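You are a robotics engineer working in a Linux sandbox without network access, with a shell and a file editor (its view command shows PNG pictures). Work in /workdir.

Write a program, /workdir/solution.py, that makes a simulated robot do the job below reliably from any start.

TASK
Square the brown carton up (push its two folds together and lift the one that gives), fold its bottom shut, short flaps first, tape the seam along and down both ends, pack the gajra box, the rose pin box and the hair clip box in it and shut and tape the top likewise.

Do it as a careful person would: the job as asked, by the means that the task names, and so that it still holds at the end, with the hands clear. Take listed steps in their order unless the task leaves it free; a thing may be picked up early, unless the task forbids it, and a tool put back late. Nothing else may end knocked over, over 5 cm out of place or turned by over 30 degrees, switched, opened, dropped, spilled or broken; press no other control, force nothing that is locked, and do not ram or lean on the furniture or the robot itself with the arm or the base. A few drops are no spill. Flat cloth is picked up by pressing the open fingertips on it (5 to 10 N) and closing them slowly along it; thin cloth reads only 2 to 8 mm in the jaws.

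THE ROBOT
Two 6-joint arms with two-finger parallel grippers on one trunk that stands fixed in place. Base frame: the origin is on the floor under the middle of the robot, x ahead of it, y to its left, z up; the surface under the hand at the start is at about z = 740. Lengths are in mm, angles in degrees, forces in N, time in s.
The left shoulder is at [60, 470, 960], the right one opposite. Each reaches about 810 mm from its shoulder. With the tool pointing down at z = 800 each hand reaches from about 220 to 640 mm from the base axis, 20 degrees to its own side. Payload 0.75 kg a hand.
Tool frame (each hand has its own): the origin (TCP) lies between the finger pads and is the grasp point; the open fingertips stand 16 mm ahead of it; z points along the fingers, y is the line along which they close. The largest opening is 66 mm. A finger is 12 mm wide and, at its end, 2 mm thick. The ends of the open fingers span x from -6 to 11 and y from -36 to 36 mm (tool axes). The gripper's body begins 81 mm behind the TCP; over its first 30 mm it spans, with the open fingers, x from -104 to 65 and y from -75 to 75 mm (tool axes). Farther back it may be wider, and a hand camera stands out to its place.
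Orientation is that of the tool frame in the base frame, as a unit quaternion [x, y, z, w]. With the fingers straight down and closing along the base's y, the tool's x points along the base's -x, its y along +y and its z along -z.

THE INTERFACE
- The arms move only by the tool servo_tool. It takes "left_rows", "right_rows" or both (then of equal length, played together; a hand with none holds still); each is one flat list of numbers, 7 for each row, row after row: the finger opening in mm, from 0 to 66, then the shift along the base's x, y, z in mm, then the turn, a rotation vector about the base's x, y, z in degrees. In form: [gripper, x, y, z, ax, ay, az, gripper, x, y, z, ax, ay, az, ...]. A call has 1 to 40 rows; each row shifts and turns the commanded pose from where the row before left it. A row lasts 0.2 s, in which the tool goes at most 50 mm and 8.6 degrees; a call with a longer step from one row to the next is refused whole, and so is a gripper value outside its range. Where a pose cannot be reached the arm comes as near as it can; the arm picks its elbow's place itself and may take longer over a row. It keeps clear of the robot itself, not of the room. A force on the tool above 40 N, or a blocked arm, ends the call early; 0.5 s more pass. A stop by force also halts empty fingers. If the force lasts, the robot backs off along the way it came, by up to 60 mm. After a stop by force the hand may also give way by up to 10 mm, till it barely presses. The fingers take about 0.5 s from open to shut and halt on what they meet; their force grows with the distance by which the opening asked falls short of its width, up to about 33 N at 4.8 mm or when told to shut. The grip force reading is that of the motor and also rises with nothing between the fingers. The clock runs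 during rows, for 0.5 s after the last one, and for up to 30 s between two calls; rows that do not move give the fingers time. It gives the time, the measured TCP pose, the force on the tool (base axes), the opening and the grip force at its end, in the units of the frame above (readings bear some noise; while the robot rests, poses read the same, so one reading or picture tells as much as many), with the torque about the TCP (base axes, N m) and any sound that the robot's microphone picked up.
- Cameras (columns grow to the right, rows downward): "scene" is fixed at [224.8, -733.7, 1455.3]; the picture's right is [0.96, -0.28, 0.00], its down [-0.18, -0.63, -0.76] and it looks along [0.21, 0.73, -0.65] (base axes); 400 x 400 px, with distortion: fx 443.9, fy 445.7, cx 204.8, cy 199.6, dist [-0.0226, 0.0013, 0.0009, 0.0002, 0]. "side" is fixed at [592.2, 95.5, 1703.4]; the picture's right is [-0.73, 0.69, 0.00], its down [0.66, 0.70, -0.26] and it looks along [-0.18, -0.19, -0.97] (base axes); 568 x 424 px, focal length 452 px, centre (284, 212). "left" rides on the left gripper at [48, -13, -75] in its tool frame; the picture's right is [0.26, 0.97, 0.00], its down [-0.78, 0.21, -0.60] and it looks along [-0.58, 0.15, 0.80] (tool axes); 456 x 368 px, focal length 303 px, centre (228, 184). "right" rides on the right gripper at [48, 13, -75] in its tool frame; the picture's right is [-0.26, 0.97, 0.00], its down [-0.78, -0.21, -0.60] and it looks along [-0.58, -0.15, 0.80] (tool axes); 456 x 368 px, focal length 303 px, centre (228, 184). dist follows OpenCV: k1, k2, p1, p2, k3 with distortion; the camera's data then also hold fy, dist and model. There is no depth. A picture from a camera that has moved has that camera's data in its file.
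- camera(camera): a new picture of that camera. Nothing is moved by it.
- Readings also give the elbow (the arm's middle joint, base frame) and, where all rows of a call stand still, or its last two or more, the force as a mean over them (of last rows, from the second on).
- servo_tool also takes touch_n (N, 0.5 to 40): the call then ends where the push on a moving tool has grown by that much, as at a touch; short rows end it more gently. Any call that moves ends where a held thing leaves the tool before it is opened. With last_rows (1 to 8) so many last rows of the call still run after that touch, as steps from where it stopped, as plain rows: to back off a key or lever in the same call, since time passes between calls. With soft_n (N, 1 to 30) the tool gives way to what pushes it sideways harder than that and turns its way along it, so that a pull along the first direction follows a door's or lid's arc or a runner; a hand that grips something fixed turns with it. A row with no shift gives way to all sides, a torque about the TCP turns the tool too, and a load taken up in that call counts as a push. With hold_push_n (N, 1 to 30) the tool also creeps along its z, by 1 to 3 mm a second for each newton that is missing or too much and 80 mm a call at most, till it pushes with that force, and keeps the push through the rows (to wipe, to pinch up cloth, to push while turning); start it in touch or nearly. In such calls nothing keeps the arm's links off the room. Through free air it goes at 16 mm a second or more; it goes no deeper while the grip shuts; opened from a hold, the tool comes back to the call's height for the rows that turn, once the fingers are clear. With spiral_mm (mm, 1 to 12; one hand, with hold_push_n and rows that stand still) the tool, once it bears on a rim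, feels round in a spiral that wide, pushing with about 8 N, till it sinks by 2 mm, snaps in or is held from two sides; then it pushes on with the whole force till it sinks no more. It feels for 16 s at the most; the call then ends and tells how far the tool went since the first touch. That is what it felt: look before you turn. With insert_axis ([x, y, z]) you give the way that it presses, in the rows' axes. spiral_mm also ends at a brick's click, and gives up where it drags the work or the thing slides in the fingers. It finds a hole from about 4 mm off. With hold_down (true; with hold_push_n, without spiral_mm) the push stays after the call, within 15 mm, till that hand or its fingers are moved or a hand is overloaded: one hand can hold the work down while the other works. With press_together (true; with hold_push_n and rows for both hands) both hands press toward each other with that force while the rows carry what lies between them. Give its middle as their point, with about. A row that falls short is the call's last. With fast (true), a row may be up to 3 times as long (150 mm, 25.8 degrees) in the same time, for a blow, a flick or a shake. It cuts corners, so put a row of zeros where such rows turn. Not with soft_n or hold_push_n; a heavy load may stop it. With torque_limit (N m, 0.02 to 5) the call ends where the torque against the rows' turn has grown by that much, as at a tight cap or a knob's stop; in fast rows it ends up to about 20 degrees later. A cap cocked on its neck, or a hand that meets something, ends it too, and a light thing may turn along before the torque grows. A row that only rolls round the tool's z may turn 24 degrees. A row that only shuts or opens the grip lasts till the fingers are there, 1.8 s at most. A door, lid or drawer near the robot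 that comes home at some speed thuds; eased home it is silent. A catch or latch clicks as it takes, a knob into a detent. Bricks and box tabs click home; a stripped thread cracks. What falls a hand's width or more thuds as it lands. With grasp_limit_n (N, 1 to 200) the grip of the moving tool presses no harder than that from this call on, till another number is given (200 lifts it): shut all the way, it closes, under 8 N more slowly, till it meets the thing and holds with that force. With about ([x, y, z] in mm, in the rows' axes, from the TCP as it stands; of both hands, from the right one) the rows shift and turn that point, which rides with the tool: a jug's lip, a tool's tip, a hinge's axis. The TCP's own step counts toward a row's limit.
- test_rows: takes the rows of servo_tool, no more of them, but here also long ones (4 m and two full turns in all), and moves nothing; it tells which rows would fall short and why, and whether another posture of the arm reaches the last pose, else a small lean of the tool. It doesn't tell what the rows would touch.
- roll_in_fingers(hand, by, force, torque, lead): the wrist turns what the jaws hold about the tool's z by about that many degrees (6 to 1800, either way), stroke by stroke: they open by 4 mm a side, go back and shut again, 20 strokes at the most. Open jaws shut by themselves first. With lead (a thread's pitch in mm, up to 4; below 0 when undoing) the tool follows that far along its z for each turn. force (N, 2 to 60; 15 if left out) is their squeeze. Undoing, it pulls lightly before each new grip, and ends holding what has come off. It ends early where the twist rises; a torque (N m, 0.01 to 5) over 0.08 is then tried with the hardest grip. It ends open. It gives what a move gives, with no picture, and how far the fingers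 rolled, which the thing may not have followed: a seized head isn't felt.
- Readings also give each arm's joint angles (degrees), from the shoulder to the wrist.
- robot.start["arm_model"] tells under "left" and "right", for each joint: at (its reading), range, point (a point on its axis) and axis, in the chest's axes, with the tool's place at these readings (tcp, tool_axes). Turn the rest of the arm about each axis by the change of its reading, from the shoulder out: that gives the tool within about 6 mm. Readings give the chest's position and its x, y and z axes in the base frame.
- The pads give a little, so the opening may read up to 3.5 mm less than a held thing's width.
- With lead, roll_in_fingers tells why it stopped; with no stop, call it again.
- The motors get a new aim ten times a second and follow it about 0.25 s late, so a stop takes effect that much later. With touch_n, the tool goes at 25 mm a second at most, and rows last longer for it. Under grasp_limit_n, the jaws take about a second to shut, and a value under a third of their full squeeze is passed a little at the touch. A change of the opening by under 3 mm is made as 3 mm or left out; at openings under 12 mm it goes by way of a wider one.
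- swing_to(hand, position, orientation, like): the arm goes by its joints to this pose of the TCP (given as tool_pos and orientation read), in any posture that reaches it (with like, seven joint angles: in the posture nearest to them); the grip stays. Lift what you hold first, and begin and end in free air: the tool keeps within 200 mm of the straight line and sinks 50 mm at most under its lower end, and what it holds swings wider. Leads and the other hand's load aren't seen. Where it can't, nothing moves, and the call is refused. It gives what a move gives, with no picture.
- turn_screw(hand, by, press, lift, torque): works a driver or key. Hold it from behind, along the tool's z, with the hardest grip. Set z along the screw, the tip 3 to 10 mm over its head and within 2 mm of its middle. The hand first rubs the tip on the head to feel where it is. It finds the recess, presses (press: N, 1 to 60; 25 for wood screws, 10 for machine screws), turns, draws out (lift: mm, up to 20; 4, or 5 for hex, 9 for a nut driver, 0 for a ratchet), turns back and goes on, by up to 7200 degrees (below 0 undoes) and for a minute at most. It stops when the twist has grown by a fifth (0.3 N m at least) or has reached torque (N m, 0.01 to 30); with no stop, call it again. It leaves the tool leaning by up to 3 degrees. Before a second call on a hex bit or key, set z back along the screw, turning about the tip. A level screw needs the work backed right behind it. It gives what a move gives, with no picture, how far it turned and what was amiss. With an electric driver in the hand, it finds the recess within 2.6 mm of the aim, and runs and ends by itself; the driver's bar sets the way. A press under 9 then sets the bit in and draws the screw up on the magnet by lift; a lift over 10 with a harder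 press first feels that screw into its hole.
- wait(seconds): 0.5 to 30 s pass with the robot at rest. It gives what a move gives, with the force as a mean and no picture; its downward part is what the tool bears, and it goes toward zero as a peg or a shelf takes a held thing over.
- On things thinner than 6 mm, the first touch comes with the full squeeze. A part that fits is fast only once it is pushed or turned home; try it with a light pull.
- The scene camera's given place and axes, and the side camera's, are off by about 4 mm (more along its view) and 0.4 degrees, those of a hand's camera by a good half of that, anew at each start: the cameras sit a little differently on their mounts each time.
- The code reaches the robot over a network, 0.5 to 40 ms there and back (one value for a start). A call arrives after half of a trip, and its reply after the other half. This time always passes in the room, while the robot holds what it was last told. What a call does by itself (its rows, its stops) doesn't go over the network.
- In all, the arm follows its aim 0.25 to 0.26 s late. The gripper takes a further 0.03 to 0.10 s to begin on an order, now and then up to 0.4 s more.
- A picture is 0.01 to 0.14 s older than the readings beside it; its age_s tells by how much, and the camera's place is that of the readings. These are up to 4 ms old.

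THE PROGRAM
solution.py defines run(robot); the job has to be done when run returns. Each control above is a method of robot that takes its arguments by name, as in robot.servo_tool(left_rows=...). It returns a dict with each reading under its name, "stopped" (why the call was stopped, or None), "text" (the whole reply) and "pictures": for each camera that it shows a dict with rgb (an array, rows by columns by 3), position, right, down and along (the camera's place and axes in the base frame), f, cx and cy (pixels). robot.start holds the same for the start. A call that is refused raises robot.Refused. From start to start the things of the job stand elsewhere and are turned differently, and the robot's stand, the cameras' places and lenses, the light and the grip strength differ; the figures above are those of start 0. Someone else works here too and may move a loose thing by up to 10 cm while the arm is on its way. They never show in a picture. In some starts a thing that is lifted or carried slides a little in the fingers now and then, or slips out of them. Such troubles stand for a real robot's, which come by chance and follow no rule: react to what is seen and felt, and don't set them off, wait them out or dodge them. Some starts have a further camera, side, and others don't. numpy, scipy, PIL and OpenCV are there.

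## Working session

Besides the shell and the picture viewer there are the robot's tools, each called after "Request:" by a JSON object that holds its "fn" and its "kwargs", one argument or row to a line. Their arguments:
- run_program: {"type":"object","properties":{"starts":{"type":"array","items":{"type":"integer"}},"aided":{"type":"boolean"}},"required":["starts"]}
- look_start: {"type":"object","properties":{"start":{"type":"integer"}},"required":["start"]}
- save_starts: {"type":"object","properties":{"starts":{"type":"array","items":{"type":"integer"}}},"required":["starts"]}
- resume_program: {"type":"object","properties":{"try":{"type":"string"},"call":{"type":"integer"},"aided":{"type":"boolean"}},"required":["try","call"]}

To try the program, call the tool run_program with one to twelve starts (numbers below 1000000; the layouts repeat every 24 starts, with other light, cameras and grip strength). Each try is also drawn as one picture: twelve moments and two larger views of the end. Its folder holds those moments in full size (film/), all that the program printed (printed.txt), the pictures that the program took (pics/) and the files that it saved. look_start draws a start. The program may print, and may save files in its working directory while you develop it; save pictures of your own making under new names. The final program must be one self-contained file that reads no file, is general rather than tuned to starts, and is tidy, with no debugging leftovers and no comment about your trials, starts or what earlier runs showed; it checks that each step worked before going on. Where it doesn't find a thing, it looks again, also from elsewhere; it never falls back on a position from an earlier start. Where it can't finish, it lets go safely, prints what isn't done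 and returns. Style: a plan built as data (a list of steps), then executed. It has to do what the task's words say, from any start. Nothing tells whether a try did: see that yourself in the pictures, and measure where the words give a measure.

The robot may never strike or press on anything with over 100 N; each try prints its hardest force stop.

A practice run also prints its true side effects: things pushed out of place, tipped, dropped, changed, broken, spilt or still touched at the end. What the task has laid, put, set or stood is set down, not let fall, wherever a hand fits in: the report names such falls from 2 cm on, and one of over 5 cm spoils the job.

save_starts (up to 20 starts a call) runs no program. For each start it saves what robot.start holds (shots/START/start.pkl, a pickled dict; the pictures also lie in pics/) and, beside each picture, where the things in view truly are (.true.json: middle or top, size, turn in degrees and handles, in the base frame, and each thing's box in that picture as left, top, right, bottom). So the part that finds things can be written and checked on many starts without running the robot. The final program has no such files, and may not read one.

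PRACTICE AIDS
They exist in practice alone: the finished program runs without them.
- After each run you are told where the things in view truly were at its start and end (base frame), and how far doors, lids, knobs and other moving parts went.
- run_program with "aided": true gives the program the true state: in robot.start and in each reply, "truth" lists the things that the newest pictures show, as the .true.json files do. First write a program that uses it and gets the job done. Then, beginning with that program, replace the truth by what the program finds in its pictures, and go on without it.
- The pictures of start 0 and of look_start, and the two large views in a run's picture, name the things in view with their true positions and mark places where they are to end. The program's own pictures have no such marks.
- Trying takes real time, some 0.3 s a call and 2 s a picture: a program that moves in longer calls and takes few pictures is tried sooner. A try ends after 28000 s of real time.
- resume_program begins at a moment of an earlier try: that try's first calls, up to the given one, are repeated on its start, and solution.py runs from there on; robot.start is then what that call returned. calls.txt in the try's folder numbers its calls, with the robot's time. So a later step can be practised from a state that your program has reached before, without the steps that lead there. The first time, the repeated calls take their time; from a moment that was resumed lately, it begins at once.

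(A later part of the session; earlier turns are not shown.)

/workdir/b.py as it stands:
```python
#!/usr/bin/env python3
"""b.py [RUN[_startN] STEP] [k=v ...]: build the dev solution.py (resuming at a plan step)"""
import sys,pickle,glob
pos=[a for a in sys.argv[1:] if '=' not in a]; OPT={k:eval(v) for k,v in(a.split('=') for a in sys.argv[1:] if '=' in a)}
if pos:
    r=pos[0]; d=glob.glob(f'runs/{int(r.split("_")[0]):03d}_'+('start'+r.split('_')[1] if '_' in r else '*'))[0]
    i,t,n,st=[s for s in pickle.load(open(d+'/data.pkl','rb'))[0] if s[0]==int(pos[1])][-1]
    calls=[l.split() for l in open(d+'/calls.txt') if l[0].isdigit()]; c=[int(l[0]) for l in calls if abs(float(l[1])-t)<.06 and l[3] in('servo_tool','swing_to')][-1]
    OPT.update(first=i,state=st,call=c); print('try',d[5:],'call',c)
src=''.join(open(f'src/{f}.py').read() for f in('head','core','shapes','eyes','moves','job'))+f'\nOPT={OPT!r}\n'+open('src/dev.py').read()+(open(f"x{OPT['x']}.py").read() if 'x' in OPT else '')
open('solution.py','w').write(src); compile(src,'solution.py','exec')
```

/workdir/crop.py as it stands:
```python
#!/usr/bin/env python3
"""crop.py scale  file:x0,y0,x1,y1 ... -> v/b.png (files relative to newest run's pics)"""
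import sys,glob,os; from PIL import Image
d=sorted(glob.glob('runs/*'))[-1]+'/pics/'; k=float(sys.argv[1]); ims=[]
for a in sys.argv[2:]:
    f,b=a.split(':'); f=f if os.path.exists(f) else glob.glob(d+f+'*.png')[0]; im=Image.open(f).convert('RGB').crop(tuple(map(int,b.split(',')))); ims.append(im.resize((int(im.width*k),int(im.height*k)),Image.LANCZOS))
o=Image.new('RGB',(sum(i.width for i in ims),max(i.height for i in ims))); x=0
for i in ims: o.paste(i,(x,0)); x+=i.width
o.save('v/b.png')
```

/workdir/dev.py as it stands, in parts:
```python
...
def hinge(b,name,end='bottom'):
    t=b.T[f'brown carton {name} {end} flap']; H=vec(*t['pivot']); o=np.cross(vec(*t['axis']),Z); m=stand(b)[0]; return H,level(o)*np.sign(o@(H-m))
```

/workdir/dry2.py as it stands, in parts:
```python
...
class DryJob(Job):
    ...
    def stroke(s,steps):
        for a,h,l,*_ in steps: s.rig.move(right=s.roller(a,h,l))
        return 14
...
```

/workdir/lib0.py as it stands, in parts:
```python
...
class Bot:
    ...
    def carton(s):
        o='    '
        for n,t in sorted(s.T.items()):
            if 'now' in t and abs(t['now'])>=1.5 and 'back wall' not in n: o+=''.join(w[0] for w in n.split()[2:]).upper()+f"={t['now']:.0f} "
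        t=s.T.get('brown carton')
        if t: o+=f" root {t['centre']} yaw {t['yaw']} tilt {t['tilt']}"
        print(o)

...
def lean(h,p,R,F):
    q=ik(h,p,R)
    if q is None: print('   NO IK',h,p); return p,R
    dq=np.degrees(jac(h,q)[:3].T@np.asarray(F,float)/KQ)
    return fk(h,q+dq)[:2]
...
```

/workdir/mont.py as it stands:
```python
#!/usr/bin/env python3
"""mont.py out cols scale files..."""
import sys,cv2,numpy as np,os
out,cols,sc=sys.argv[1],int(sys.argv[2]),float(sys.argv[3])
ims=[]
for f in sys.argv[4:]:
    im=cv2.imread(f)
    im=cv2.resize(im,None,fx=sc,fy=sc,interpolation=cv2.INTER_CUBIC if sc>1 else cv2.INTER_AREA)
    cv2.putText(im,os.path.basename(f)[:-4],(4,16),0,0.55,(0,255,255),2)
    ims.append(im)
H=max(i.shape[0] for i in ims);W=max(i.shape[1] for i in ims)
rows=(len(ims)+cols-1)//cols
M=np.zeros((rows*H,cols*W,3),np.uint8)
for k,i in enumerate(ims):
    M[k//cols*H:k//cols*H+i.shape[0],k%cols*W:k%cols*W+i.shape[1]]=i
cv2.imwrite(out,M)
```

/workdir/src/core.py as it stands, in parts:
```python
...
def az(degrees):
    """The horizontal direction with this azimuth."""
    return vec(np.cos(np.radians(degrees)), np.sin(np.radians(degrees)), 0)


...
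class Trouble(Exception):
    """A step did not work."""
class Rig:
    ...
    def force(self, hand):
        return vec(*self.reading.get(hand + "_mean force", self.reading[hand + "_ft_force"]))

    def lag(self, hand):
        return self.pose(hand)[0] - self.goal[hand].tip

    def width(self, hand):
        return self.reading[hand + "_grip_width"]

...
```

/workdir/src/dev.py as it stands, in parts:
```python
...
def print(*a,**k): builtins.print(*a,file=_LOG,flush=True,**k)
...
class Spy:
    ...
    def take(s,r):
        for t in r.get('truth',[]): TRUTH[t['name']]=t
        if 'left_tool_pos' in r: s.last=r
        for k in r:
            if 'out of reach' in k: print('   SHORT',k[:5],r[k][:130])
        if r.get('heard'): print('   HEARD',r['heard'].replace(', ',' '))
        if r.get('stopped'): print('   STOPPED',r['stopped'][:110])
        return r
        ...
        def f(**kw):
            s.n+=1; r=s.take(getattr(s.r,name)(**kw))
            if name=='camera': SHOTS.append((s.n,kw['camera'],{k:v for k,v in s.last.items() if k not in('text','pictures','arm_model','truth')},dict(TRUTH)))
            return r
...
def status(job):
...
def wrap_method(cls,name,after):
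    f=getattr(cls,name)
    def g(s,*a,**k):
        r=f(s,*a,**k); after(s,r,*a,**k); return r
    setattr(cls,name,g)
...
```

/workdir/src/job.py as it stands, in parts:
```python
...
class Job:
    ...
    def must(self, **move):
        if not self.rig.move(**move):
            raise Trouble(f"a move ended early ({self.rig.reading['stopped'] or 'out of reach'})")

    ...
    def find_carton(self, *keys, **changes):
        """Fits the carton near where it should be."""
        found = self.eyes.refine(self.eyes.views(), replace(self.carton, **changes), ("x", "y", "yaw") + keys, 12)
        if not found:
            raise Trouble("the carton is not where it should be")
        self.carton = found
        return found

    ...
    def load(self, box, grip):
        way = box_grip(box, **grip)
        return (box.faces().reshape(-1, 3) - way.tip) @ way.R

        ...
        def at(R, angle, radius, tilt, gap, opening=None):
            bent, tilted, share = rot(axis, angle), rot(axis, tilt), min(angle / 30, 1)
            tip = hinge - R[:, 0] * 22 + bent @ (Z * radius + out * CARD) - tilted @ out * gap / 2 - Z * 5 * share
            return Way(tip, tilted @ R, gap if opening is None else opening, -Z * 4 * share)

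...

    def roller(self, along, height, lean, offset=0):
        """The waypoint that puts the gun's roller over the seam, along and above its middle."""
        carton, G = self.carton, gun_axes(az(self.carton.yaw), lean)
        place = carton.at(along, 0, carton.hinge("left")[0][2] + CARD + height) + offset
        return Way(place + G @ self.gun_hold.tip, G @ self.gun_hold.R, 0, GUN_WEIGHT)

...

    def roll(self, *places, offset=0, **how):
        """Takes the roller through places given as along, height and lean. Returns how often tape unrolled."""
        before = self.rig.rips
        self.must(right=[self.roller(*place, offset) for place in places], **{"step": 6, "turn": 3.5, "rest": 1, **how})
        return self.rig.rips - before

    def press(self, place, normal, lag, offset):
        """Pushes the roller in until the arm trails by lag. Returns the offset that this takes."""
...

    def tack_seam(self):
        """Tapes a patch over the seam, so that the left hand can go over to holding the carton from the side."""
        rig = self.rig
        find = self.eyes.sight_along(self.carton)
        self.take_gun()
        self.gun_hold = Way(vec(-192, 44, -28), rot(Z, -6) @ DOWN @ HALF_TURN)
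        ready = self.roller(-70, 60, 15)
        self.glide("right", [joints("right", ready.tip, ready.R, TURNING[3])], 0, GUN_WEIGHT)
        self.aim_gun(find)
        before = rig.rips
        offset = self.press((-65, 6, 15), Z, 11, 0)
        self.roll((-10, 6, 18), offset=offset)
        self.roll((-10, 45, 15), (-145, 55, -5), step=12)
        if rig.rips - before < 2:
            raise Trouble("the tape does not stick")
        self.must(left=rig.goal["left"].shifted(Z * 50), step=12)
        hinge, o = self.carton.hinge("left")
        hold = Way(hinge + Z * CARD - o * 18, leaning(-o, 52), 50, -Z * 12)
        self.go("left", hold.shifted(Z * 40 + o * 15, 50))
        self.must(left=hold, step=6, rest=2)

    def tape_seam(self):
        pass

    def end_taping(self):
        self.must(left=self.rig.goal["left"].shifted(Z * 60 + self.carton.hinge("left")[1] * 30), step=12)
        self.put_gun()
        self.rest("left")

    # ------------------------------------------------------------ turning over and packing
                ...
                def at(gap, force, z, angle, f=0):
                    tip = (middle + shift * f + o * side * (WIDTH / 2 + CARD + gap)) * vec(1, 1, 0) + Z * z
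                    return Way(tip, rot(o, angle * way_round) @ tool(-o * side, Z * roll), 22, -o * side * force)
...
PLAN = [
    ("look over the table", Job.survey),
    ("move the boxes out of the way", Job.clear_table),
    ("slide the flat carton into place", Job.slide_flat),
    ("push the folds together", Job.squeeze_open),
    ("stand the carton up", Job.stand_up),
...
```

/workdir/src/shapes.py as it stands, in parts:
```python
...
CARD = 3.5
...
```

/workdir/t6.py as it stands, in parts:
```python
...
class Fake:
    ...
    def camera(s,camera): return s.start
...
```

View /workdir/v/b.png

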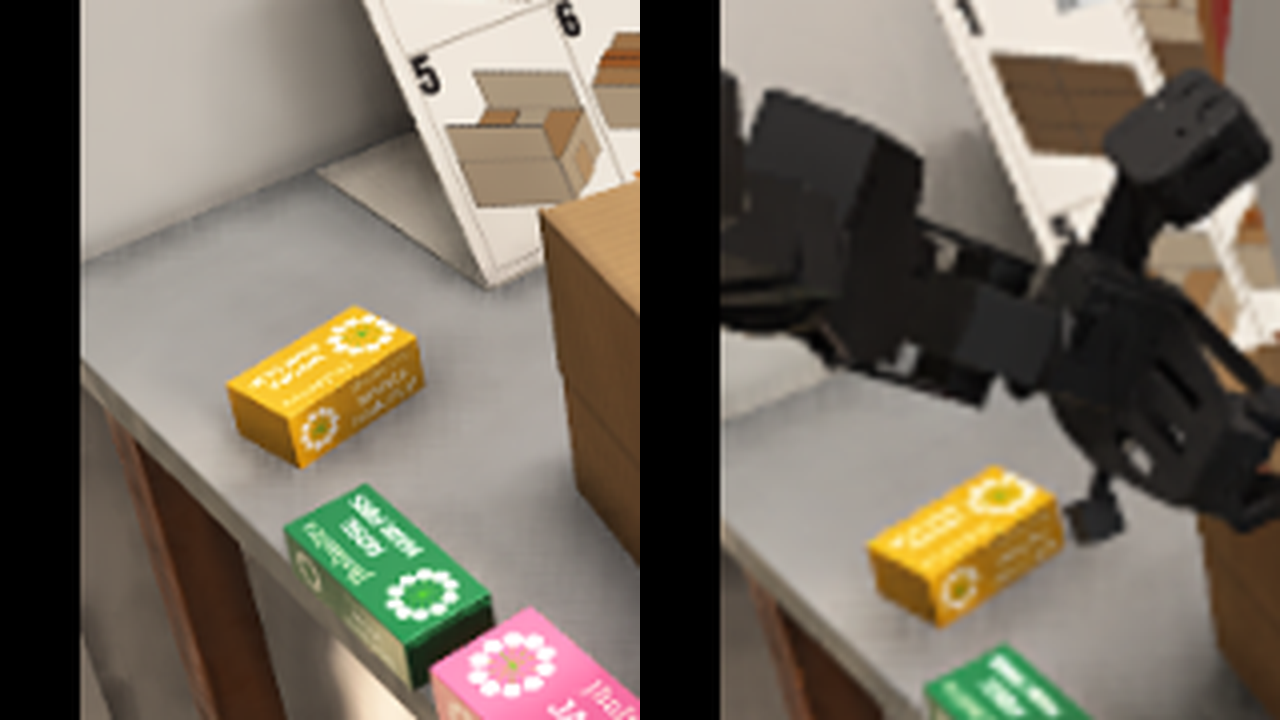

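```bash
cd /workdir && ./crop.py 3 runs/078_start1/film/11_541s.png:225,165,385,320 runs/078_start1/film/06_445s.png:225,140,385,295; ls runs/078_start1/pics | grep -v side | grep png | tail; python3 - <<'E'
import pickle
S,SH=pickle.load(open('/workdir/runs/078_start1/data.pkl','rb'))
print([(n,c) for n,c,*_ in SH][:20])
for n,c,r,T in SH[-36:]:
    print(n,r['time_s'],r['right_ft_force'],r.get('right_mean force'),r['right_grip_width'],r.get('heard'))
E
```

```text
214_left.png
215_right.png
216_left.png
218_scene.png
229_left.png
231_left.png
233_left.png
235_left.png
245_scene.png
[(171, 'left'), (172, 'right'), (173, 'left'), (174, 'side'), (175, 'scene'), (185, 'left'), (187, 'left'), (189, 'left'), (191, 'left'), (199, 'side'), (200, 'scene'), (202, 'side'), (204, 'side'), (206, 'side'), (208, 'side'), (210, 'side'), (212, 'side'), (214, 'side'), (216, 'side'), (218, 'side')]
214 433.7 [8.8, 0.7, -4.2] None 20.2 None
216 434.9 [10.1, 1.2, -4.5] None 20.7 None
218 436.3 [4.6, 0.2, -6.5] None 20.9 None
220 437.6 [4.0, -0.2, -6.5] None 20.9 None
222 439.0 [4.6, -0.9, -6.6] None 20.9 None
224 441.8 [4.6, 2.3, -4.5] None 19.8 rip
226 445.4 [3.9, 2.7, -3.1] None 19.8 None
228 447.4 [0.3, 0.1, 0.7] None 19.8 None
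230 448.5 [0.2, 0.0, 6.1] None 19.8 rip
232 449.7 [-2.2, -1.4, 3.7] None 19.8 rip
234 450.9 [-3.9, -1.2, 2.8] None 19.8 rip
236 452.1 [-4.5, -1.2, 2.3] None 19.8 None
238 453.2 [-2.8, -2.4, -4.6] None 19.8 None
241 458.6 [0.2, 0.7, 5.3] None 19.8 rip
243 461.3 [2.4, 2.2, 1.7] None 19.8 rip
245 463.5 [2.2, 2.1, 3.2] None 19.8 rip
247 465.7 [2.1, 2.3, 2.0] None 19.8 rip, rip
249 467.5 [2.5, 1.8, 2.5] None 19.8 rip
251 468.9 [2.3, 1.1, 2.3] None 19.8 rip
253 470.2 [1.8, 1.7, -3.0] None 19.8 None
255 471.6 [1.9, 2.7, -4.8] None 19.8 None
257 475.0 [0.4, 0.1, -2.3] None 19.8 None
259 479.4 [0.8, -0.4, -3.7] None 19.8 None
261 481.0 [-1.2, 2.2, -4.8] None 19.8 None
263 482.2 [-0.9, 1.7, -6.7] None 19.8 None
265 483.4 [0.0, 2.1, -5.8] None 19.8 None
267 484.6 [-1.3, 3.0, -6.3] None 19.8 None
269 485.7 [-3.7, 3.8, -5.4] None 19.8 None
271 486.9 [-3.3, 3.7, -5.8] None 20.0 None
273 488.3 [-3.8, 1.4, -1.4] None 20.0 None
275 489.6 [-2.3, 1.2, -1.2] None 20.0 None
277 491.0 [-3.1, 1.2, -6.2] None 20.0 None
279 492.4 [-2.5, 0.8, -7.3] None 20.2 None
281 494.6 [0.4, 0.3, -5.8] None 19.1 None
283 499.1 [-1.0, 1.2, -4.8] None 19.1 None
285 505.4 [-1.5, -2.3, -3.8] None 19.1 None
```

View /workdir/v/b.png

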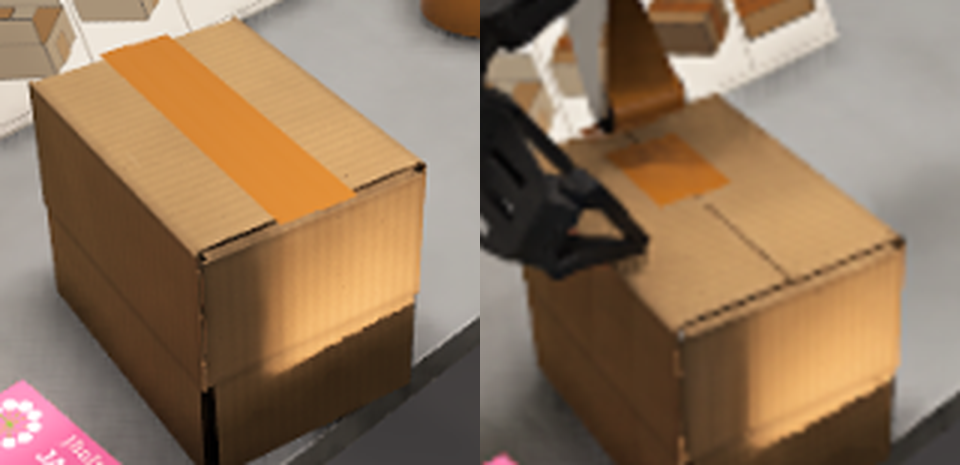

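```bash
cd /workdir && cat > x1.py <<'E'
import re
def show(job,tag,n):
    job.rig.robot.camera(camera='side'); t=az(job.carton.yaw); l=job.rig.lag('right')
    print(str(tag).replace(' ',''),'RIP'*n,f'lag {l@t:.0f},{l[2]:.0f} F{job.rig.force("right")@t:.0f} g{job.rig.width("right"):.1f} T',re.sub(r' sh\d+ f[\d,-]+| tw\S+','',status(job).split(' T ')[-1]))
def exp(job):
    job.find_carton(); o=[0]
    def R(*p,**k): n=job.roll(p,offset=o[0],**k); show(job,p,n)
    job.roll((-145,-15,-12),step=9)
    for s in (-106,-98,-92,-86,-80,-74,-68): R(s,-15,-12,step=4)
    for z in (-5,5,15,25,35,45): R(-68,z,-12)
    job.roll((-70,55,15),(135,45,30),step=12); o[0]=az(job.carton.yaw-90)*16
    job.roll((140,-30,67),step=9)
    for s in (104,98,92,86,80,74,68): R(s,-30,67,step=4)
    for z in (-20,-10,0,10,20,30): R(68,z,67)
    R(68,55,50)
PLAN[9]=('exp',exp)
E
sed -i "s/        if r.get('heard'): print('   HEARD',r\['heard'\].replace(', ',' '))/        if r.get('heard') and (OPT.get('verbose') or set(r['heard'].split(', '))!={'rip'}): print('   HEARD',r['heard'].replace(', ',' '))/" src/dev.py; ./b.py 78 9 last=9 x=1
```

```text
try 078_start1 call 198
```

Request:
{"fn": "resume_program", "kwargs": {
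  "try": "078_start1",
  "call": 198,
  "aided": true
}}

```text
start 1: the program ran to its end; ended at 475 s after 61 calls; force stops 0; side effects: carton back bottom is still touched; tape gun is still touched; picture: runs/079_start1/film.png
truly, at the start (base frame, mm): brown carton middle [399.0, -132.0, 742.0], turned -96.0 degrees; gajra box middle [331.0, 94.0, 758.0], turned -87.0 degrees; brown carton inside top [360.0, -128.0, 813.0], turned -96.0 degrees; rose pin box middle [476.0, 47.0, 755.0], turned -46.0 degrees; hair clip box middle [611.0, 98.0, 757.0], turned 100.0 degrees; brown carton back wall middle [385.0, -271.0, 751.0], turned to 178.0 degrees (shut 90.0, open 0.0); brown carton back bottom flap middle [304.0, -263.0, 751.0], turned to 0.0 degrees (shut 90.0, open 0.0); brown carton right bottom flap middle [305.0, -293.0, 744.0], turned to -0.0 degrees (shut 90.0, open 0.0); brown carton front bottom flap middle [318.0, -124.0, 742.0], turned to 0.0 degrees (shut 90.0, open 0.0); brown carton left wall middle [402.0, -102.0, 748.0], turned to 2.0 degrees (shut 90.0, open 0.0); brown carton left bottom flap middle [325.0, -94.0, 748.0], turned to 0.0 degrees (shut 90.0, open 0.0); brown carton back top flap middle [466.0, -279.0, 751.0], turned to 0.0 degrees (shut 90.0, open 0.0); brown carton front top flap middle [480.0, -140.0, 742.0], turned to 0.0 degrees (shut 90.0, open 0.0); brown carton left top flap middle [479.0, -110.0, 748.0], turned to 0.0 degrees (shut 90.0, open 0.0); red tape gun middle [471.0, -481.0, 769.0], turned 2.0 degrees; carton leaflet middle [741.0, -231.0, 873.0], turned -89.0 degrees
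truly, at the end (base frame, mm): brown carton middle [344.0, -79.0, 856.0], turned -11.0 degrees; gajra box middle [321.0, 153.0, 758.0], turned -180.0 degrees; brown carton inside top [358.0, -8.0, 896.0], turned -11.0 degrees; rose pin box middle [461.0, 154.0, 755.0], turned 0.0 degrees; hair clip box middle [611.0, 98.0, 757.0], turned 100.0 degrees; brown carton back bottom flap middle [366.0, 27.0, 902.0], turned to 90.3 degrees (shut 90.0, open 0.0); brown carton back wall middle [373.0, 62.0, 856.0], turned to 90.7 degrees (shut 90.0, open 0.0); red tape gun middle [205.0, 20.0, 1080.0], turned -15.0 degrees; brown carton left bottom flap middle [293.0, 4.0, 898.0], turned to 90.0 degrees (shut 90.0, open 0.0); brown carton right bottom flap middle [423.0, -21.0, 898.0], turned to 90.0 degrees (shut 90.0, open 0.0); brown carton front bottom flap middle [351.0, -44.0, 902.0], turned to 90.2 degrees (shut 90.0, open 0.0); brown carton left wall middle [258.0, 11.0, 856.0], turned to 89.3 degrees (shut 90.0, open 0.0); brown carton right wall middle [458.0, -28.0, 856.0], turned to 89.3 degrees (shut 90.0, open 0.0); brown carton back top flap middle [373.0, 62.0, 775.0], turned to 0.6 degrees (shut 90.0, open 0.0); brown carton left top flap middle [258.0, 11.0, 779.0], turned to -0.4 degrees (shut 90.0, open 0.0); brown carton front top flap middle [344.0, -79.0, 775.0], turned to -0.5 degrees (shut 90.0, open 0.0)
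truly, parts that move: brown carton back wall turns from 90 (shut) to 0 (open) degrees: 178 at the start, 90.7 to 178 on the way, 90.7 at the end; brown carton back bottom flap turns from 90 (shut) to 0 (open) degrees: 0 at the start, 0 to 90.3 on the way, 90.3 at the end; brown carton right bottom flap turns from 90 (shut) to 0 (open) degrees: -0 at the start, -0 to 90 on the way, 90 at the end; brown carton front bottom flap turns from 90 (shut) to 0 (open) degrees: 0 at the start, 0 to 90.3 on the way, 90.2 at the end; brown carton left wall turns from 90 (shut) to 0 (open) degrees: 2 at the start, 2 to 89.3 on the way, 89.3 at the end; brown carton left bottom flap turns from 90 (shut) to 0 (open) degrees: 0 at the start, 0 to 90 on the way, 90 at the end; brown carton back top flap turns from 90 (shut) to 0 (open) degrees: 0 at the start, 0 to 3.5 on the way, 0.6 at the end; brown carton front top flap turns from 90 (shut) to 0 (open) degrees: 0 at the start, -1.4 to 0 on the way, -0.5 at the end
```

```bash
cd /workdir && cat runs/079_start1/log.txt | cut -c1-150;  ./crop.py 2.5 $(ls runs/079_start1/film/11*):225,140,385,320
```

```text
== 9 exp [423|200] L[364 43 912] e[-4 1 7] F[-1 1 20] g50 lag26 R[560 -22 1149] e[-2 -1 6] F[-5 -3 -6] g20 T 359,-8,168 sh89 f90,90,90,90 roller[-139.
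  carton 353,-6,170 sh88 f90,90,90,90 err -6,1,2 T 359,-8,168 sh89 f90,90,90,90
(-106,-15,-12)  lag -11,-2 F-7 g20.0 T 358,-8,168 roller[-115. -0. -29.] lean-9 sw3 rel[ 0. -11. -7.]
(-98,-15,-12) RIP lag -15,-1 F-9 g20.2 T 358,-8,168 roller[-115. -2. -30.] lean-8 sw3 rel[ 0. -11. -9.]
(-92,-15,-12)  lag -17,-0 F-9 g20.7 T 358,-8,168 roller[-116. -1. -29.] lean-7 sw4 rel[-1. -11. -10.]
(-86,-15,-12)  lag -17,-1 F-9 g21.2 T 358,-8,168 roller[-115. -1. -32.] lean-5 sw4 rel[ 1. -12. -11.]
(-80,-15,-12)  lag -19,-1 F-9 g21.6 T 358,-8,168 roller[-114. -1. -34.] lean-4 sw4 rel[ 0. -11. -12.]
(-74,-15,-12)  lag -18,-2 F-10 g22.3 T 358,-8,168 roller[-115. -2. -36.] lean-2 sw4 rel[-0. -11. -14.]
(-68,-15,-12)  lag -20,-1 F-9 g22.8 T 358,-8,168 roller[-114. -2. -36.] lean-0 sw4 rel[ 0. -12. -15.]
(-68,-5,-12)  lag -19,-3 F-6 g23.0 T 358,-8,168 roller[-116. -4. -29.] lean0 sw3 rel[ 1. -11. -16.]
(-68,5,-12) RIP lag -18,-4 F-5 g23.0 T 358,-8,168 roller[-116. -4. -21.] lean0 sw3 rel[ 1. -11. -16.]
(-68,15,-12)  lag -18,-3 F-6 g23.0 T 358,-8,168 roller[-115. -4. -10.] lean0 sw3 rel[ 1. -11. -16.]
(-68,25,-12) RIP lag 4,5 F-2 g19.6 T 358,-8,168 roller[-53. 4. 19.] lean-12 sw2 rel[-0. -9. -5.]
(-68,35,-12)  lag 4,-3 F-1 g19.6 T 358,-8,168 roller[-52. 4. 21.] lean-13 sw2 rel[-0. -10. -5.]
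(-68,45,-12)  lag 3,-4 F-0 g19.6 T 358,-8,168 roller[-51. 2. 30.] lean-13 sw1 rel[0. -9. -5.]
   HEARD snap
(104,-30,67)  lag 9,2 F2 g19.6 T 358,-8,168 roller[118. 8. -20.] lean67 sw5 rel[ 4. -10. -6.]
(98,-30,67)  lag 14,3 F3 g19.6 T 358,-8,168 roller[118. 12. -21.] lean66 sw6 rel[ 3. -10. -6.]
(92,-30,67)  lag 15,0 F3 g20.0 T 358,-8,168 roller[117. -3. -27.] lean65 sw1 rel[-2. -5. -4.]
(86,-30,67)  lag 20,-2 F5 g20.0 T 358,-8,168 roller[117. -7. -31.] lean65 sw-0 rel[-3. -4. -4.]
(80,-30,67) RIP lag 23,-3 F6 g20.7 T 358,-8,168 roller[116. -6. -36.] lean63 sw-0 rel[-4. -4. -2.]
(74,-30,67) RIP lag 24,-1 F6 g21.4 T 358,-8,168 roller[118. -7. -43.] lean60 sw-0 rel[-4. -3. 1.]
(68,-30,67)  lag 24,-0 F6 g22.3 T 358,-8,168 roller[117. -5. -49.] lean58 sw0 rel[-4. -4. 3.]
(68,-20,67)  lag 20,-2 F5 g23.0 T 358,-8,168 roller[117. -6. -46.] lean56 sw0 rel[-4. -4. 5.]
(68,-10,67) RIP lag 18,-2 F5 g23.5 T 358,-8,168 roller[117. -6. -38.] lean55 sw0 rel[-4. -4. 6.]
(68,0,67)  lag 16,-3 F5 g23.7 T 358,-8,168 roller[116. -5. -30.] lean55 sw0 rel[-3. -5. 6.]
(68,10,67) RIP lag 16,-3 F4 g23.7 T 358,-8,168 roller[117. -6. -20.] lean54 sw-1 rel[-4. -4. 6.]
(68,20,67)  lag 16,-4 F4 g23.7 T 358,-8,168 roller[117. -6. -10.] lean54 sw-1 rel[-4. -4. 6.]
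(68,30,67)  lag 9,1 F3 g23.9 T 358,-8,168 roller[109. -5. 5.] lean55 sw-0 rel[-4. -4. 7.]
(68,55,50)  lag 2,-3 F1 g23.9 T 358,-8,168 roller[108. -7. 33.] lean38 sw-1 rel[-3. -4. 6.]
== END [475|259] L[364 43 912] e[-3 1 7] F[-1 2 21] g50 lag26 R[175 57 1110] e[-2 0 -3] F[-1 2 -7] g24 lag33 T 358,-8,168 sh89 f90,90,90,90 roller[108
real 78s
```

```bash
cd /workdir && ./crop.py 4 $(ls runs/079_start1/film/11*):235,200,385,320; ls runs/079_start1/pics | tail -2
```

```text
308_side.json
308_side.png
```

View /workdir/v/b.png

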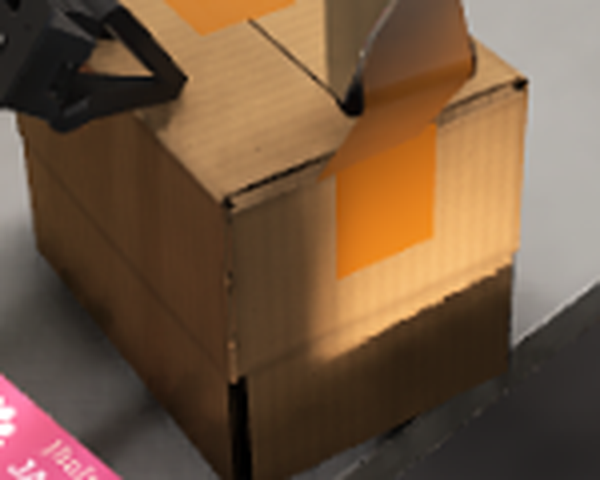

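```bash
cd /workdir && python3 - <<'E'
p='src/job.py'; s=open(p).read()
a=s.index("    def roll(self, *places"); b=s.index("    def tack_seam(self):")
s=s[:a]+'''    def roll(self, *places, aside=0, step=6):
        """Takes the roller through places given as along, height and lean. Returns how often tape unrolled."""
        before = self.rig.rips
        self.must(right=[self.roller(*place, aside) for place in places], step=step, turn=4, rest=1)
        return self.rig.rips - before

    def roll_top(self, stations, aside=0):
        """Sets the roller down on the seam and rolls it through these places, keeping up the pressure."""
        self.roll((stations[0], 45, 18), aside=aside, step=14)
        height, rips = 4, 0
        for along in stations[:-1]:
            for attempt in range(5):
                rips += self.roll((along, height, 18), aside=aside)
                lack = 13 - self.rig.lag("right")[2]
                height = max(height - np.clip(lack, -4, 7), -22)
                if lack < 3:
                    break
        rips += self.roll((stations[-1], height, 18), aside=aside)
        self.roll((stations[-1], 45, 18), aside=aside, step=10)
        return rips

    def roll_wall(self, end, low, lean, aside):
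        """Presses the roller on a short wall until the gun begins to pry the fingers open, and rolls it up."""
        rig, rips = self.rig, 0
        self.roll((end * 145, 45, lean), (end * 145, low, lean), aside=aside, step=12)
        shut = rig.width("right")
        for along in end * np.arange(105, 45, -7):
            rips += self.roll((along, low, lean), aside=aside)
            if rig.width("right") > shut + 2:
                break
        for height in range(low + 10, 50, 10):
            heard = self.roll((along, height, lean), aside=aside)
            if rig.lag("right") @ az(self.carton.yaw) * end < 11:
                break
            rips += heard
        self.roll((end * 100, 60, lean), aside=aside, step=10)
        return rips

    def until_taped(self, part, least, stroke):
        for aside in (0, -20, 20, 0, -35, 35):
            if stroke(aside) >= least:
                return
        raise Trouble(f"the tape does not stick to the {part}")

'''+s[b:]
s=s.replace('''        before = rig.rips
        offset = self.press((-65, 6, 15), Z, 11, 0)
        self.roll((-10, 6, 18), offset=offset)
        self.roll((-10, 45, 15), (-145, 55, -5), step=12)
        if rig.rips - before < 2:
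            raise Trouble("the tape does not stick")
''','''        self.until_taped("seam", 2, lambda aside: self.roll_top((-65, -10), aside))
        self.roll((-145, 55, -5), step=12)
''')
s=s.replace('''    def tape_seam(self):
        pass
''','''    def tape_seam(self):
        self.find_carton()
        self.until_taped("far wall", 2, lambda aside: self.roll_wall(-1, -24, -18, aside))
        self.until_taped("seam's far end", 2, lambda aside: self.roll_top((-60, -122), aside))
        self.until_taped("seam", 7, lambda aside: self.roll_top((-70, -25, 20, 65, 125), aside))
        self.until_taped("near wall", 2, lambda aside: self.roll_wall(1, -30, 67, aside))
        self.roll((40, 90, 25), step=12)
''')
s=s.replace('''    def roller(self, along, height, lean, offset=0):''','''    def roller(self, along, height, lean, aside=0):''').replace('''carton.at(along, 0, carton.hinge("left")[0][2] + CARD + height) + offset''','''carton.at(along, aside, carton.hinge("left")[0][2] + CARD + height)''')
open(p,'w').write(s)
p='src/dev.py'; s=open(p).read()
s=s.replace("JOB=[]\n","""JOB=[]
for _n in('roll_top','roll_wall'): wrap_method(Job,_n,lambda s,r,*a,n=_n:print(' ',n,a,'rips',r,f'g{s.rig.width("right"):.0f}'))
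""")
open(p,'w').write(s)
E
cat > x1.py <<'E'
import re
def show(job,tag,n):
    job.rig.robot.camera(camera='side'); t=az(job.carton.yaw); l=job.rig.lag('right')
    print(str(tag).replace(' ',''),'RIP'*n,f'lag {l@t:.0f},{l[2]:.0f} F{job.rig.force("right")@t:.0f} g{job.rig.width("right"):.1f} T',re.sub(r' sh\d+ f[\d,-]+| tw\S+','',status(job).split(' T ')[-1]))
def exp(job):
    job.find_carton()
    for a,al in ((-14,-70),(-20,-45),(-26,-20),(-34,5),(-42,30),(-42,60),(-50,85)):
        job.roll((al,35,18),aside=a,step=14); n=job.roll((al,-2,18),aside=a); show(job,a,n); job.roll((al,35,18),aside=a,step=14)
    job.roll((-100,55,0),step=14)
    job.tape_seam()
PLAN[9]=('exp',exp)
E
./b.py 78 9 last=12 x=1
```

```text
try 078_start1 call 198
```

Request:
{"fn": "resume_program", "kwargs": {
  "try": "078_start1",
  "call": 198,
  "aided": true
}}

```text
start 1: the program ran to its end; ended at 645 s after 113 calls; force stops 0; side effects: none; picture: runs/080_start1/film.png
truly, at the start (base frame, mm): brown carton middle [399.0, -132.0, 742.0], turned -96.0 degrees; gajra box middle [331.0, 94.0, 758.0], turned -87.0 degrees; brown carton inside top [360.0, -128.0, 813.0], turned -96.0 degrees; rose pin box middle [476.0, 47.0, 755.0], turned -46.0 degrees; hair clip box middle [611.0, 98.0, 757.0], turned 100.0 degrees; brown carton back wall middle [385.0, -271.0, 751.0], turned to 178.0 degrees (shut 90.0, open 0.0); brown carton back bottom flap middle [304.0, -263.0, 751.0], turned to 0.0 degrees (shut 90.0, open 0.0); brown carton right bottom flap middle [305.0, -293.0, 744.0], turned to -0.0 degrees (shut 90.0, open 0.0); brown carton front bottom flap middle [318.0, -124.0, 742.0], turned to 0.0 degrees (shut 90.0, open 0.0); brown carton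 left wall middle [402.0, -102.0, 748.0], turned to 2.0 degrees (shut 90.0, open 0.0); brown carton left bottom flap middle [325.0, -94.0, 748.0], turned to 0.0 degrees (shut 90.0, open 0.0); brown carton back top flap middle [466.0, -279.0, 751.0], turned to 0.0 degrees (shut 90.0, open 0.0); brown carton front top flap middle [480.0, -140.0, 742.0], turned to 0.0 degrees (shut 90.0, open 0.0); brown carton left top flap middle [479.0, -110.0, 748.0], turned to 0.0 degrees (shut 90.0, open 0.0); red tape gun middle [471.0, -481.0, 769.0], turned 2.0 degrees; carton leaflet middle [741.0, -231.0, 873.0], turned -89.0 degrees
truly, at the end (base frame, mm): brown carton middle [323.0, -218.0, 787.0], turned 166.0 degrees; gajra box middle [321.0, 153.0, 758.0], turned -180.0 degrees; brown carton inside top [340.0, -148.0, 748.0], turned 166.0 degrees; rose pin box middle [461.0, 154.0, 755.0], turned 0.0 degrees; hair clip box middle [611.0, 98.0, 757.0], turned 100.0 degrees; red tape gun middle [477.0, -467.0, 769.0], turned 16.0 degrees; silk kerchief middle [463.0, -741.0, 765.0], its own corners [[355.0, -760.0, 804.0], [375.0, -645.0, 740.0], [603.0, -779.0, 741.0], [513.0, -865.0, 776.0]], 27% lying open; brown carton front top flap middle [323.0, -218.0, 869.0], turned to -0.1 degrees (shut 90.0, open 0.0)
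truly, parts that move: brown carton back wall turns from 90 (shut) to 0 (open) degrees: 178 at the start, 90.7 to 178 on the way, 90.8 at the end; brown carton back bottom flap turns from 90 (shut) to 0 (open) degrees: 0 at the start, 0 to 90.3 on the way, 90.3 at the end; brown carton right bottom flap turns from 90 (shut) to 0 (open) degrees: -0 at the start, -0 to 90 on the way, 90 at the end; brown carton front bottom flap turns from 90 (shut) to 0 (open) degrees: 0 at the start, 0 to 90.3 on the way, 90.1 at the end; brown carton left wall turns from 90 (shut) to 0 (open) degrees: 2 at the start, 2 to 89.3 on the way, 89.2 at the end; brown carton left bottom flap turns from 90 (shut) to 0 (open) degrees: 0 at the start, 0 to 90 on the way, 89.9 at the end; brown carton back top flap turns from 90 (shut) to 0 (open) degrees: 0 at the start, -0.1 to 1.3 on the way, -0.1 at the end; brown carton front top flap turns from 90 (shut) to 0 (open) degrees: 0 at the start, -1.2 to 0 on the way, -0.1 at the end
```

```bash
cd /workdir && cat runs/080_start1/log.txt | cut -c1-170;  ./mont.py v/a.png 4 0.5 runs/080_start1/film/0[4-9]* runs/080_start1/film/1*
```

```text
== 9 exp [423|200] L[364 43 912] e[-4 1 7] F[-1 1 20] g50 lag26 R[560 -22 1149] e[-2 -1 6] F[-5 -3 -6] g20 T 359,-8,168 sh89 f90,90,90,90 roller[-139. 7. 52.] lean-5 sw3 
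  carton 353,-6,170 sh88 f90,90,90,90 err -6,1,2 T 359,-8,168 sh89 f90,90,90,90
-14  lag 5,15 F1 g20.0 T 359,-8,168 roller[-58. 23. 11.] lean19 sw6 rel[ 2. -11. -6.]
-20  lag 5,15 F-1 g20.0 T 358,-8,168 roller[-31. 27. 11.] lean18 sw5 rel[ 1. -10. -6.]
-26  lag 6,14 F-0 g20.0 T 358,-8,168 roller[-6. 31. 11.] lean18 sw4 rel[1. -9. -6.]
-34  lag 6,14 F0 g20.0 T 358,-8,168 roller[19. 35. 11.] lean19 sw3 rel[2. -9. -6.]
-42  lag 3,23 F0 g19.8 T 358,-8,168 roller[41. 26. 22.] lean19 sw-2 rel[-0. -3. -6.]
-42  lag 3,11 F-1 g19.6 T 358,-9,168 roller[70. 22. 11.] lean19 sw-3 rel[-2. -3. -6.]
-50  lag 5,11 F-1 g19.6 T 358,-9,168 roller[95. 30. 11.] lean20 sw-3 rel[-2. -3. -7.]
  carton 353,-6,170 sh88 f90,90,90,90 err -6,3,2 T 358,-9,168 sh89 f90,90,90,90
  roll_wall (-1, -24, -18, 0) rips 0 g20
  roll_wall (-1, -24, -18, -20) rips 2 g19
  roll_top ((-60, -122), 0) rips 2 g19
  roll_top ((-70, -25, 20, 65, 125), 0) rips 7 g19
  roll_wall (1, -30, 67, 0) rips 4 g22
== 10 put the tape gun back [548|282] L[364 42 912] e[-3 1 7] F[0 1 21] g50 lag26 R[275 26 1183] e[-1 2 1] F[-2 -3 -5] g20 T 358,-8,168 sh89 f90,90,90,90 roller[62. -8. 7
   HEARD snap
== 11 push the carton aside [583|291] T 358,-8,168 sh89 f90,90,90,90
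  carton 352,-8,170 sh88 f90,90,90,90 err -6,1,2 T 358,-8,168 sh89 f90,90,90,90
  carton 325,-154,169 sh88 f90,90,90,90 err -4,1,1 T 329,-156,167 sh89 f90,90,90,90
== 12 turn the carton over [601|298] T 329,-156,167 sh89 f90,90,90,90
  carton 325,-154,168 sh88 f90,90,90,90 err -4,1,1 T 329,-156,167 sh89 f90,90,90,90
  carton 331,-146,166 sh90 f0,0,0,0 err -8,2,-1 T 339,-148,167 sh91 f0,-0,-0,0
== END [645|311] T 339,-148,167 sh91 f0,-0,-0,0
real 261s
```

```bash
cd /workdir && ls -d runs/* | tail -2
```

```text
runs/079_start1
runs/080_start1
```

View /workdir/v/a.png

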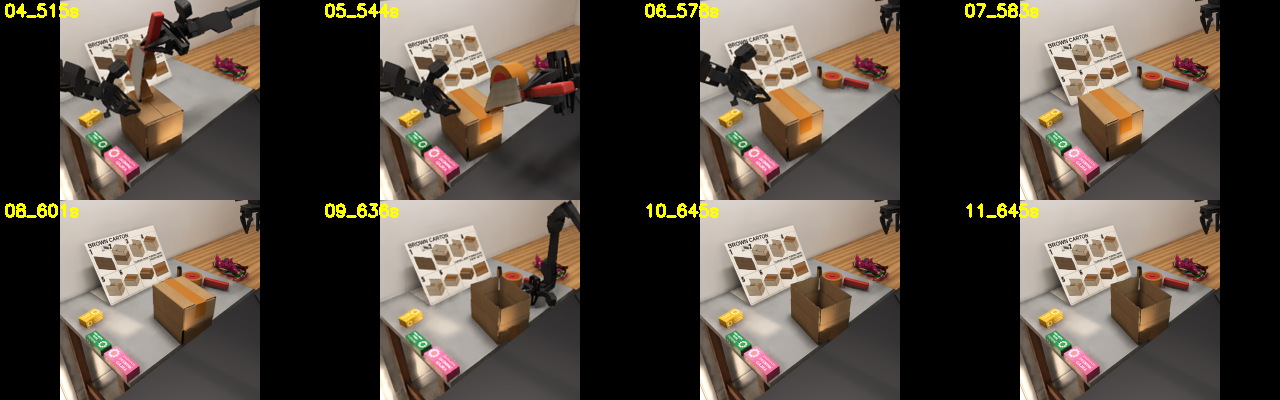

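```bash
cd /workdir && cat dry2.py; ./lay.py 2>/dev/null | cut -c1-200 | head -30 || python3 lay.py | head -30
```

```text
#!/usr/bin/env python3
"""dry2.py [layouts...] [last=N]: kinematic dry run of the plan with perfect vision"""
import sys,pickle,glob,time,traceback,lay
exec(''.join(open(f'src/{f}.py').read() for f in('head','core','shapes','eyes','moves','job')))
np.set_printoptions(precision=0,suppress=True,linewidth=200)
TAB={0:(208,224,602,-186),1:(250,175,652,-228),2:(255,270,637,-227),3:(208,224,602,-180),4:(208,220,566,-183),5:(255,118,651,-280),6:(252,271,642,-135),7:(255,272,619,-130),8:(208,224,596,-180),9:(250,224,622,-145),10:(254,273,650,-125),11:(255,221,638,-153),12:(255,272,649,-130),13:(250,266,650,-120),14:(206,224,538,-96),15:(254,271,635,-196),16:(208,273,598,-135),17:(303,219,678,-230),18:(250,220,616,-110),19:(253,270,597,-108),20:(255,268,637,-135),21:(250,267,622,-60),22:(206,222,606,-183),23:(255,272,656,-155)}
OPT={k:eval(v) for k,v in(a.split('=') for a in sys.argv[1:] if '=' in a)}
NOTE=[]; V=OPT.get('v',0)
class Bot:
    def __init__(s,d): s.start=pickle.load(open(f'shots/{d}/start.pkl','rb'))
class DryRig(Rig):
    held=3.5
    def pose(s,h): return (s.goal[h].tip,s.goal[h].R) if h in s.goal else Rig.pose(s,h)
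    def angles(s,h): return s.q[h] if h in s.q else Rig.angles(s,h)
    def width(s,h): return max(s.goal[h].grip,s.held)
    def force(s,h): return -s.goal[h].push
    def move(s,step=30,turn=6,rest=0,free=False,options=None,**paths):
        for h,ws in paths.items():
            ws=ws if isinstance(ws,list) else [ws]; m=margin(h,[s.goal[h]]+ws,s.q[h]); q0=s.q[h]
            s.rows({h:ws},step,turn)
            fr=[f for f in traceback.extract_stack() if f.name not in('must','move','go','glide','rest','shift','grip','pinch','release','back_off')][-1]
            if m<OPT.get('m',0): NOTE.append(f'{fr.name}:{h[0]}{"~" if free else ""}{m:.0f}'+(f' {q0}->{s.q[h]}' if V else ''))
            c=clearance(ws,JOB.obstacles(JOB.carton,*JOB.boxes.values(),JOB.gun)[1:],66)
            if c<0: NOTE.append(f'{fr.name}:{h[0]} hits {c:.0f}')
        return True
    def swing(s,h,q,push=0): s.q[h]=q; s.goal[h]=Way(*chain(h,q)[:2],s.goal[h].grip)
_route=route
def route(hand,first,last,blocks,opening,load=None):
    st=_route(hand,first,last,blocks,opening,load); c=clearance([Way(*chain(hand,q)[:2]) for q in joint_path(hand,st)],blocks,opening,load)
    if c<0: NOTE.append(f'{[f for f in traceback.extract_stack() if f.name not in("route","go","rest")][-1].name}:{hand[0]} route {c:.0f}')
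    return st
class DryJob(Job):
    def find_box(s,n,*a): s.rig.held=BOXES[n][1]; return s.boxes[n]
    def find_gun(s,*a): s.rig.held=21; return s.gun
    def pinch(s,h): s.rig.held=3.5; Job.pinch(s,h)
    def find_carton(s,*k,**ch):
        s.carton=replace(s.carton,**ch)
        if s.carton.stance=='lying' and s.carton.shear==55: s.carton.shear=OPT.get('sh',48)
        return s.carton
    def stroke(s,steps):
        for a,h,l,*_ in steps: s.rig.move(right=s.roller(a,h,l))
        return 14
    def pull_closer(s,b): Job.pull_closer(s,b); NOTE.append('pull')
def dry(n):
    global JOB
    T=lay.layout(n); job=JOB=DryJob(Bot(n)); job.rig=job.eyes.rig=DryRig(job.rig.robot); job.rig.reading=dict(job.rig.reading,heard='rip '*12)
    job.eyes.close_look=lambda h,t:t; job.eyes.views=lambda:[]; job.eyes.view=lambda c:None; job.eyes.sight_along=lambda c:(lambda n:replace(n,swing=OPT.get('sw',0)*(n.z>c.hinge('left')[0][2]+44),aside=3.3*OPT.get('sw',0)*(n.z>c.hinge('left')[0][2]+44)))
    job.front,job.edge,lx,ly=TAB[n]; job.leaflet=Leaflet(lx,ly,0)
    for b in BOXES: job.boxes[b]=Box(*T[b]['centre'][:2],T[b]['yaw'],b,BOXES[b])
    g=T.get('red tape gun'); job.gun=Gun(*g['centre'][:2],g['yaw']) if g else Gun(job.front+200,job.edge-690,2)
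    t=T['brown carton left wall']; u=np.cross(Z,-vec(*t['axis'])); c=vec(*t['pivot'])-u*30; job.carton=Carton(c[0],c[1],wrap(azimuth(u)+90,180)-90)
    job.furniture=[Block((job.front+400,job.edge-600,TABLE-50),np.eye(3),(800,1200,100)),Block((20,0,780),np.eye(3),(300,1200,100))]
    for h in HANDS: job.rests[h]=job.eyes.out_of_view(h); job.go(h,job.rests[h])
    t0=time.time(); out=[]
    for i,(name,step,*args) in list(enumerate(PLAN))[1:OPT.get('last',99)+1]:
        NOTE.clear(); t1=time.time()
        try: getattr(job,step.__name__)(*args)
        except Exception as e:
            out.append(f'{i} FAIL {e!r}'); 
            if not isinstance(e,Trouble): traceback.print_exc()
            break
        if time.time()-t1>8: NOTE.append(f'{time.time()-t1:.0f}s')
        if NOTE and i>=OPT.get('first',0): out.append(f'{i} '+', '.join(NOTE))
    print(f'L{n} ({time.time()-t0:.0f}s)',' | '.join(out),flush=True)
if __name__=='__main__':
    from multiprocessing import Pool
    Pool(2).map(dry,[int(a) for a in sys.argv[1:] if '=' not in a] or range(24),1)
```

```bash
cd /workdir && ./b.py 80 13 last=13 verbose=2
```

```text
try 080_start1 call 309
```

Request:
{"fn": "resume_program", "kwargs": {
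  "try": "080_start1",
  "call": 309,
  "aided": true
}}

```text
start 1: the program ran to its end; ended at 638 s after 7 calls; force stops 0; side effects: none; picture: runs/081_start1/film.png
truly, at the start (base frame, mm): brown carton middle [399.0, -132.0, 742.0], turned -96.0 degrees; gajra box middle [331.0, 94.0, 758.0], turned -87.0 degrees; brown carton inside top [360.0, -128.0, 813.0], turned -96.0 degrees; rose pin box middle [476.0, 47.0, 755.0], turned -46.0 degrees; hair clip box middle [611.0, 98.0, 757.0], turned 100.0 degrees; brown carton back wall middle [385.0, -271.0, 751.0], turned to 178.0 degrees (shut 90.0, open 0.0); brown carton back bottom flap middle [304.0, -263.0, 751.0], turned to 0.0 degrees (shut 90.0, open 0.0); brown carton right bottom flap middle [305.0, -293.0, 744.0], turned to -0.0 degrees (shut 90.0, open 0.0); brown carton front bottom flap middle [318.0, -124.0, 742.0], turned to 0.0 degrees (shut 90.0, open 0.0); brown carton left wall middle [402.0, -102.0, 748.0], turned to 2.0 degrees (shut 90.0, open 0.0); brown carton left bottom flap middle [325.0, -94.0, 748.0], turned to 0.0 degrees (shut 90.0, open 0.0); brown carton back top flap middle [466.0, -279.0, 751.0], turned to 0.0 degrees (shut 90.0, open 0.0); brown carton front top flap middle [480.0, -140.0, 742.0], turned to 0.0 degrees (shut 90.0, open 0.0); brown carton left top flap middle [479.0, -110.0, 748.0], turned to 0.0 degrees (shut 90.0, open 0.0); red tape gun middle [471.0, -481.0, 769.0], turned 2.0 degrees; carton leaflet middle [741.0, -231.0, 873.0], turned -89.0 degrees
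truly, at the end (base frame, mm): brown carton middle [313.0, -249.0, 856.0], turned -6.0 degrees; gajra box middle [321.0, 153.0, 758.0], turned -180.0 degrees; brown carton inside top [321.0, -177.0, 896.0], turned -6.0 degrees; rose pin box middle [461.0, 154.0, 755.0], turned 0.0 degrees; hair clip box middle [611.0, 98.0, 757.0], turned 100.0 degrees; brown carton front bottom flap middle [317.0, -213.0, 902.0], turned to 90.2 degrees (shut 90.0, open 0.0); brown carton right bottom flap middle [387.0, -184.0, 898.0], turned to 90.0 degrees (shut 90.0, open 0.0); brown carton back bottom flap middle [326.0, -141.0, 902.0], turned to 90.3 degrees (shut 90.0, open 0.0); brown carton left bottom flap middle [256.0, -171.0, 898.0], turned to 90.0 degrees (shut 90.0, open 0.0); red tape gun middle [307.0, -546.0, 767.0], turned 123.0 degrees; brown carton left wall middle [220.0, -166.0, 856.0], turned to 89.2 degrees (shut 90.0, open 0.0); brown carton back wall middle [330.0, -106.0, 856.0], turned to 90.8 degrees (shut 90.0, open 0.0)
truly, parts that move: brown carton back wall turns from 90 (shut) to 0 (open) degrees: 178 at the start, 90.7 to 178 on the way, 90.8 at the end; brown carton back bottom flap turns from 90 (shut) to 0 (open) degrees: 0 at the start, 0 to 90.3 on the way, 90.3 at the end; brown carton right bottom flap turns from 90 (shut) to 0 (open) degrees: -0 at the start, -0 to 90 on the way, 90 at the end; brown carton front bottom flap turns from 90 (shut) to 0 (open) degrees: 0 at the start, 0 to 90.3 on the way, 90.2 at the end; brown carton left wall turns from 90 (shut) to 0 (open) degrees: 2 at the start, 2 to 89.3 on the way, 89.2 at the end; brown carton left bottom flap turns from 90 (shut) to 0 (open) degrees: 0 at the start, 0 to 90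 on the way, 90 at the end; brown carton back top flap turns from 90 (shut) to 0 (open) degrees: 0 at the start, 0 to 1.3 on the way, 0.2 at the end; brown carton front top flap turns from 90 (shut) to 0 (open) degrees: 0 at the start, -1.2 to 0 on the way, -0.1 at the end
```

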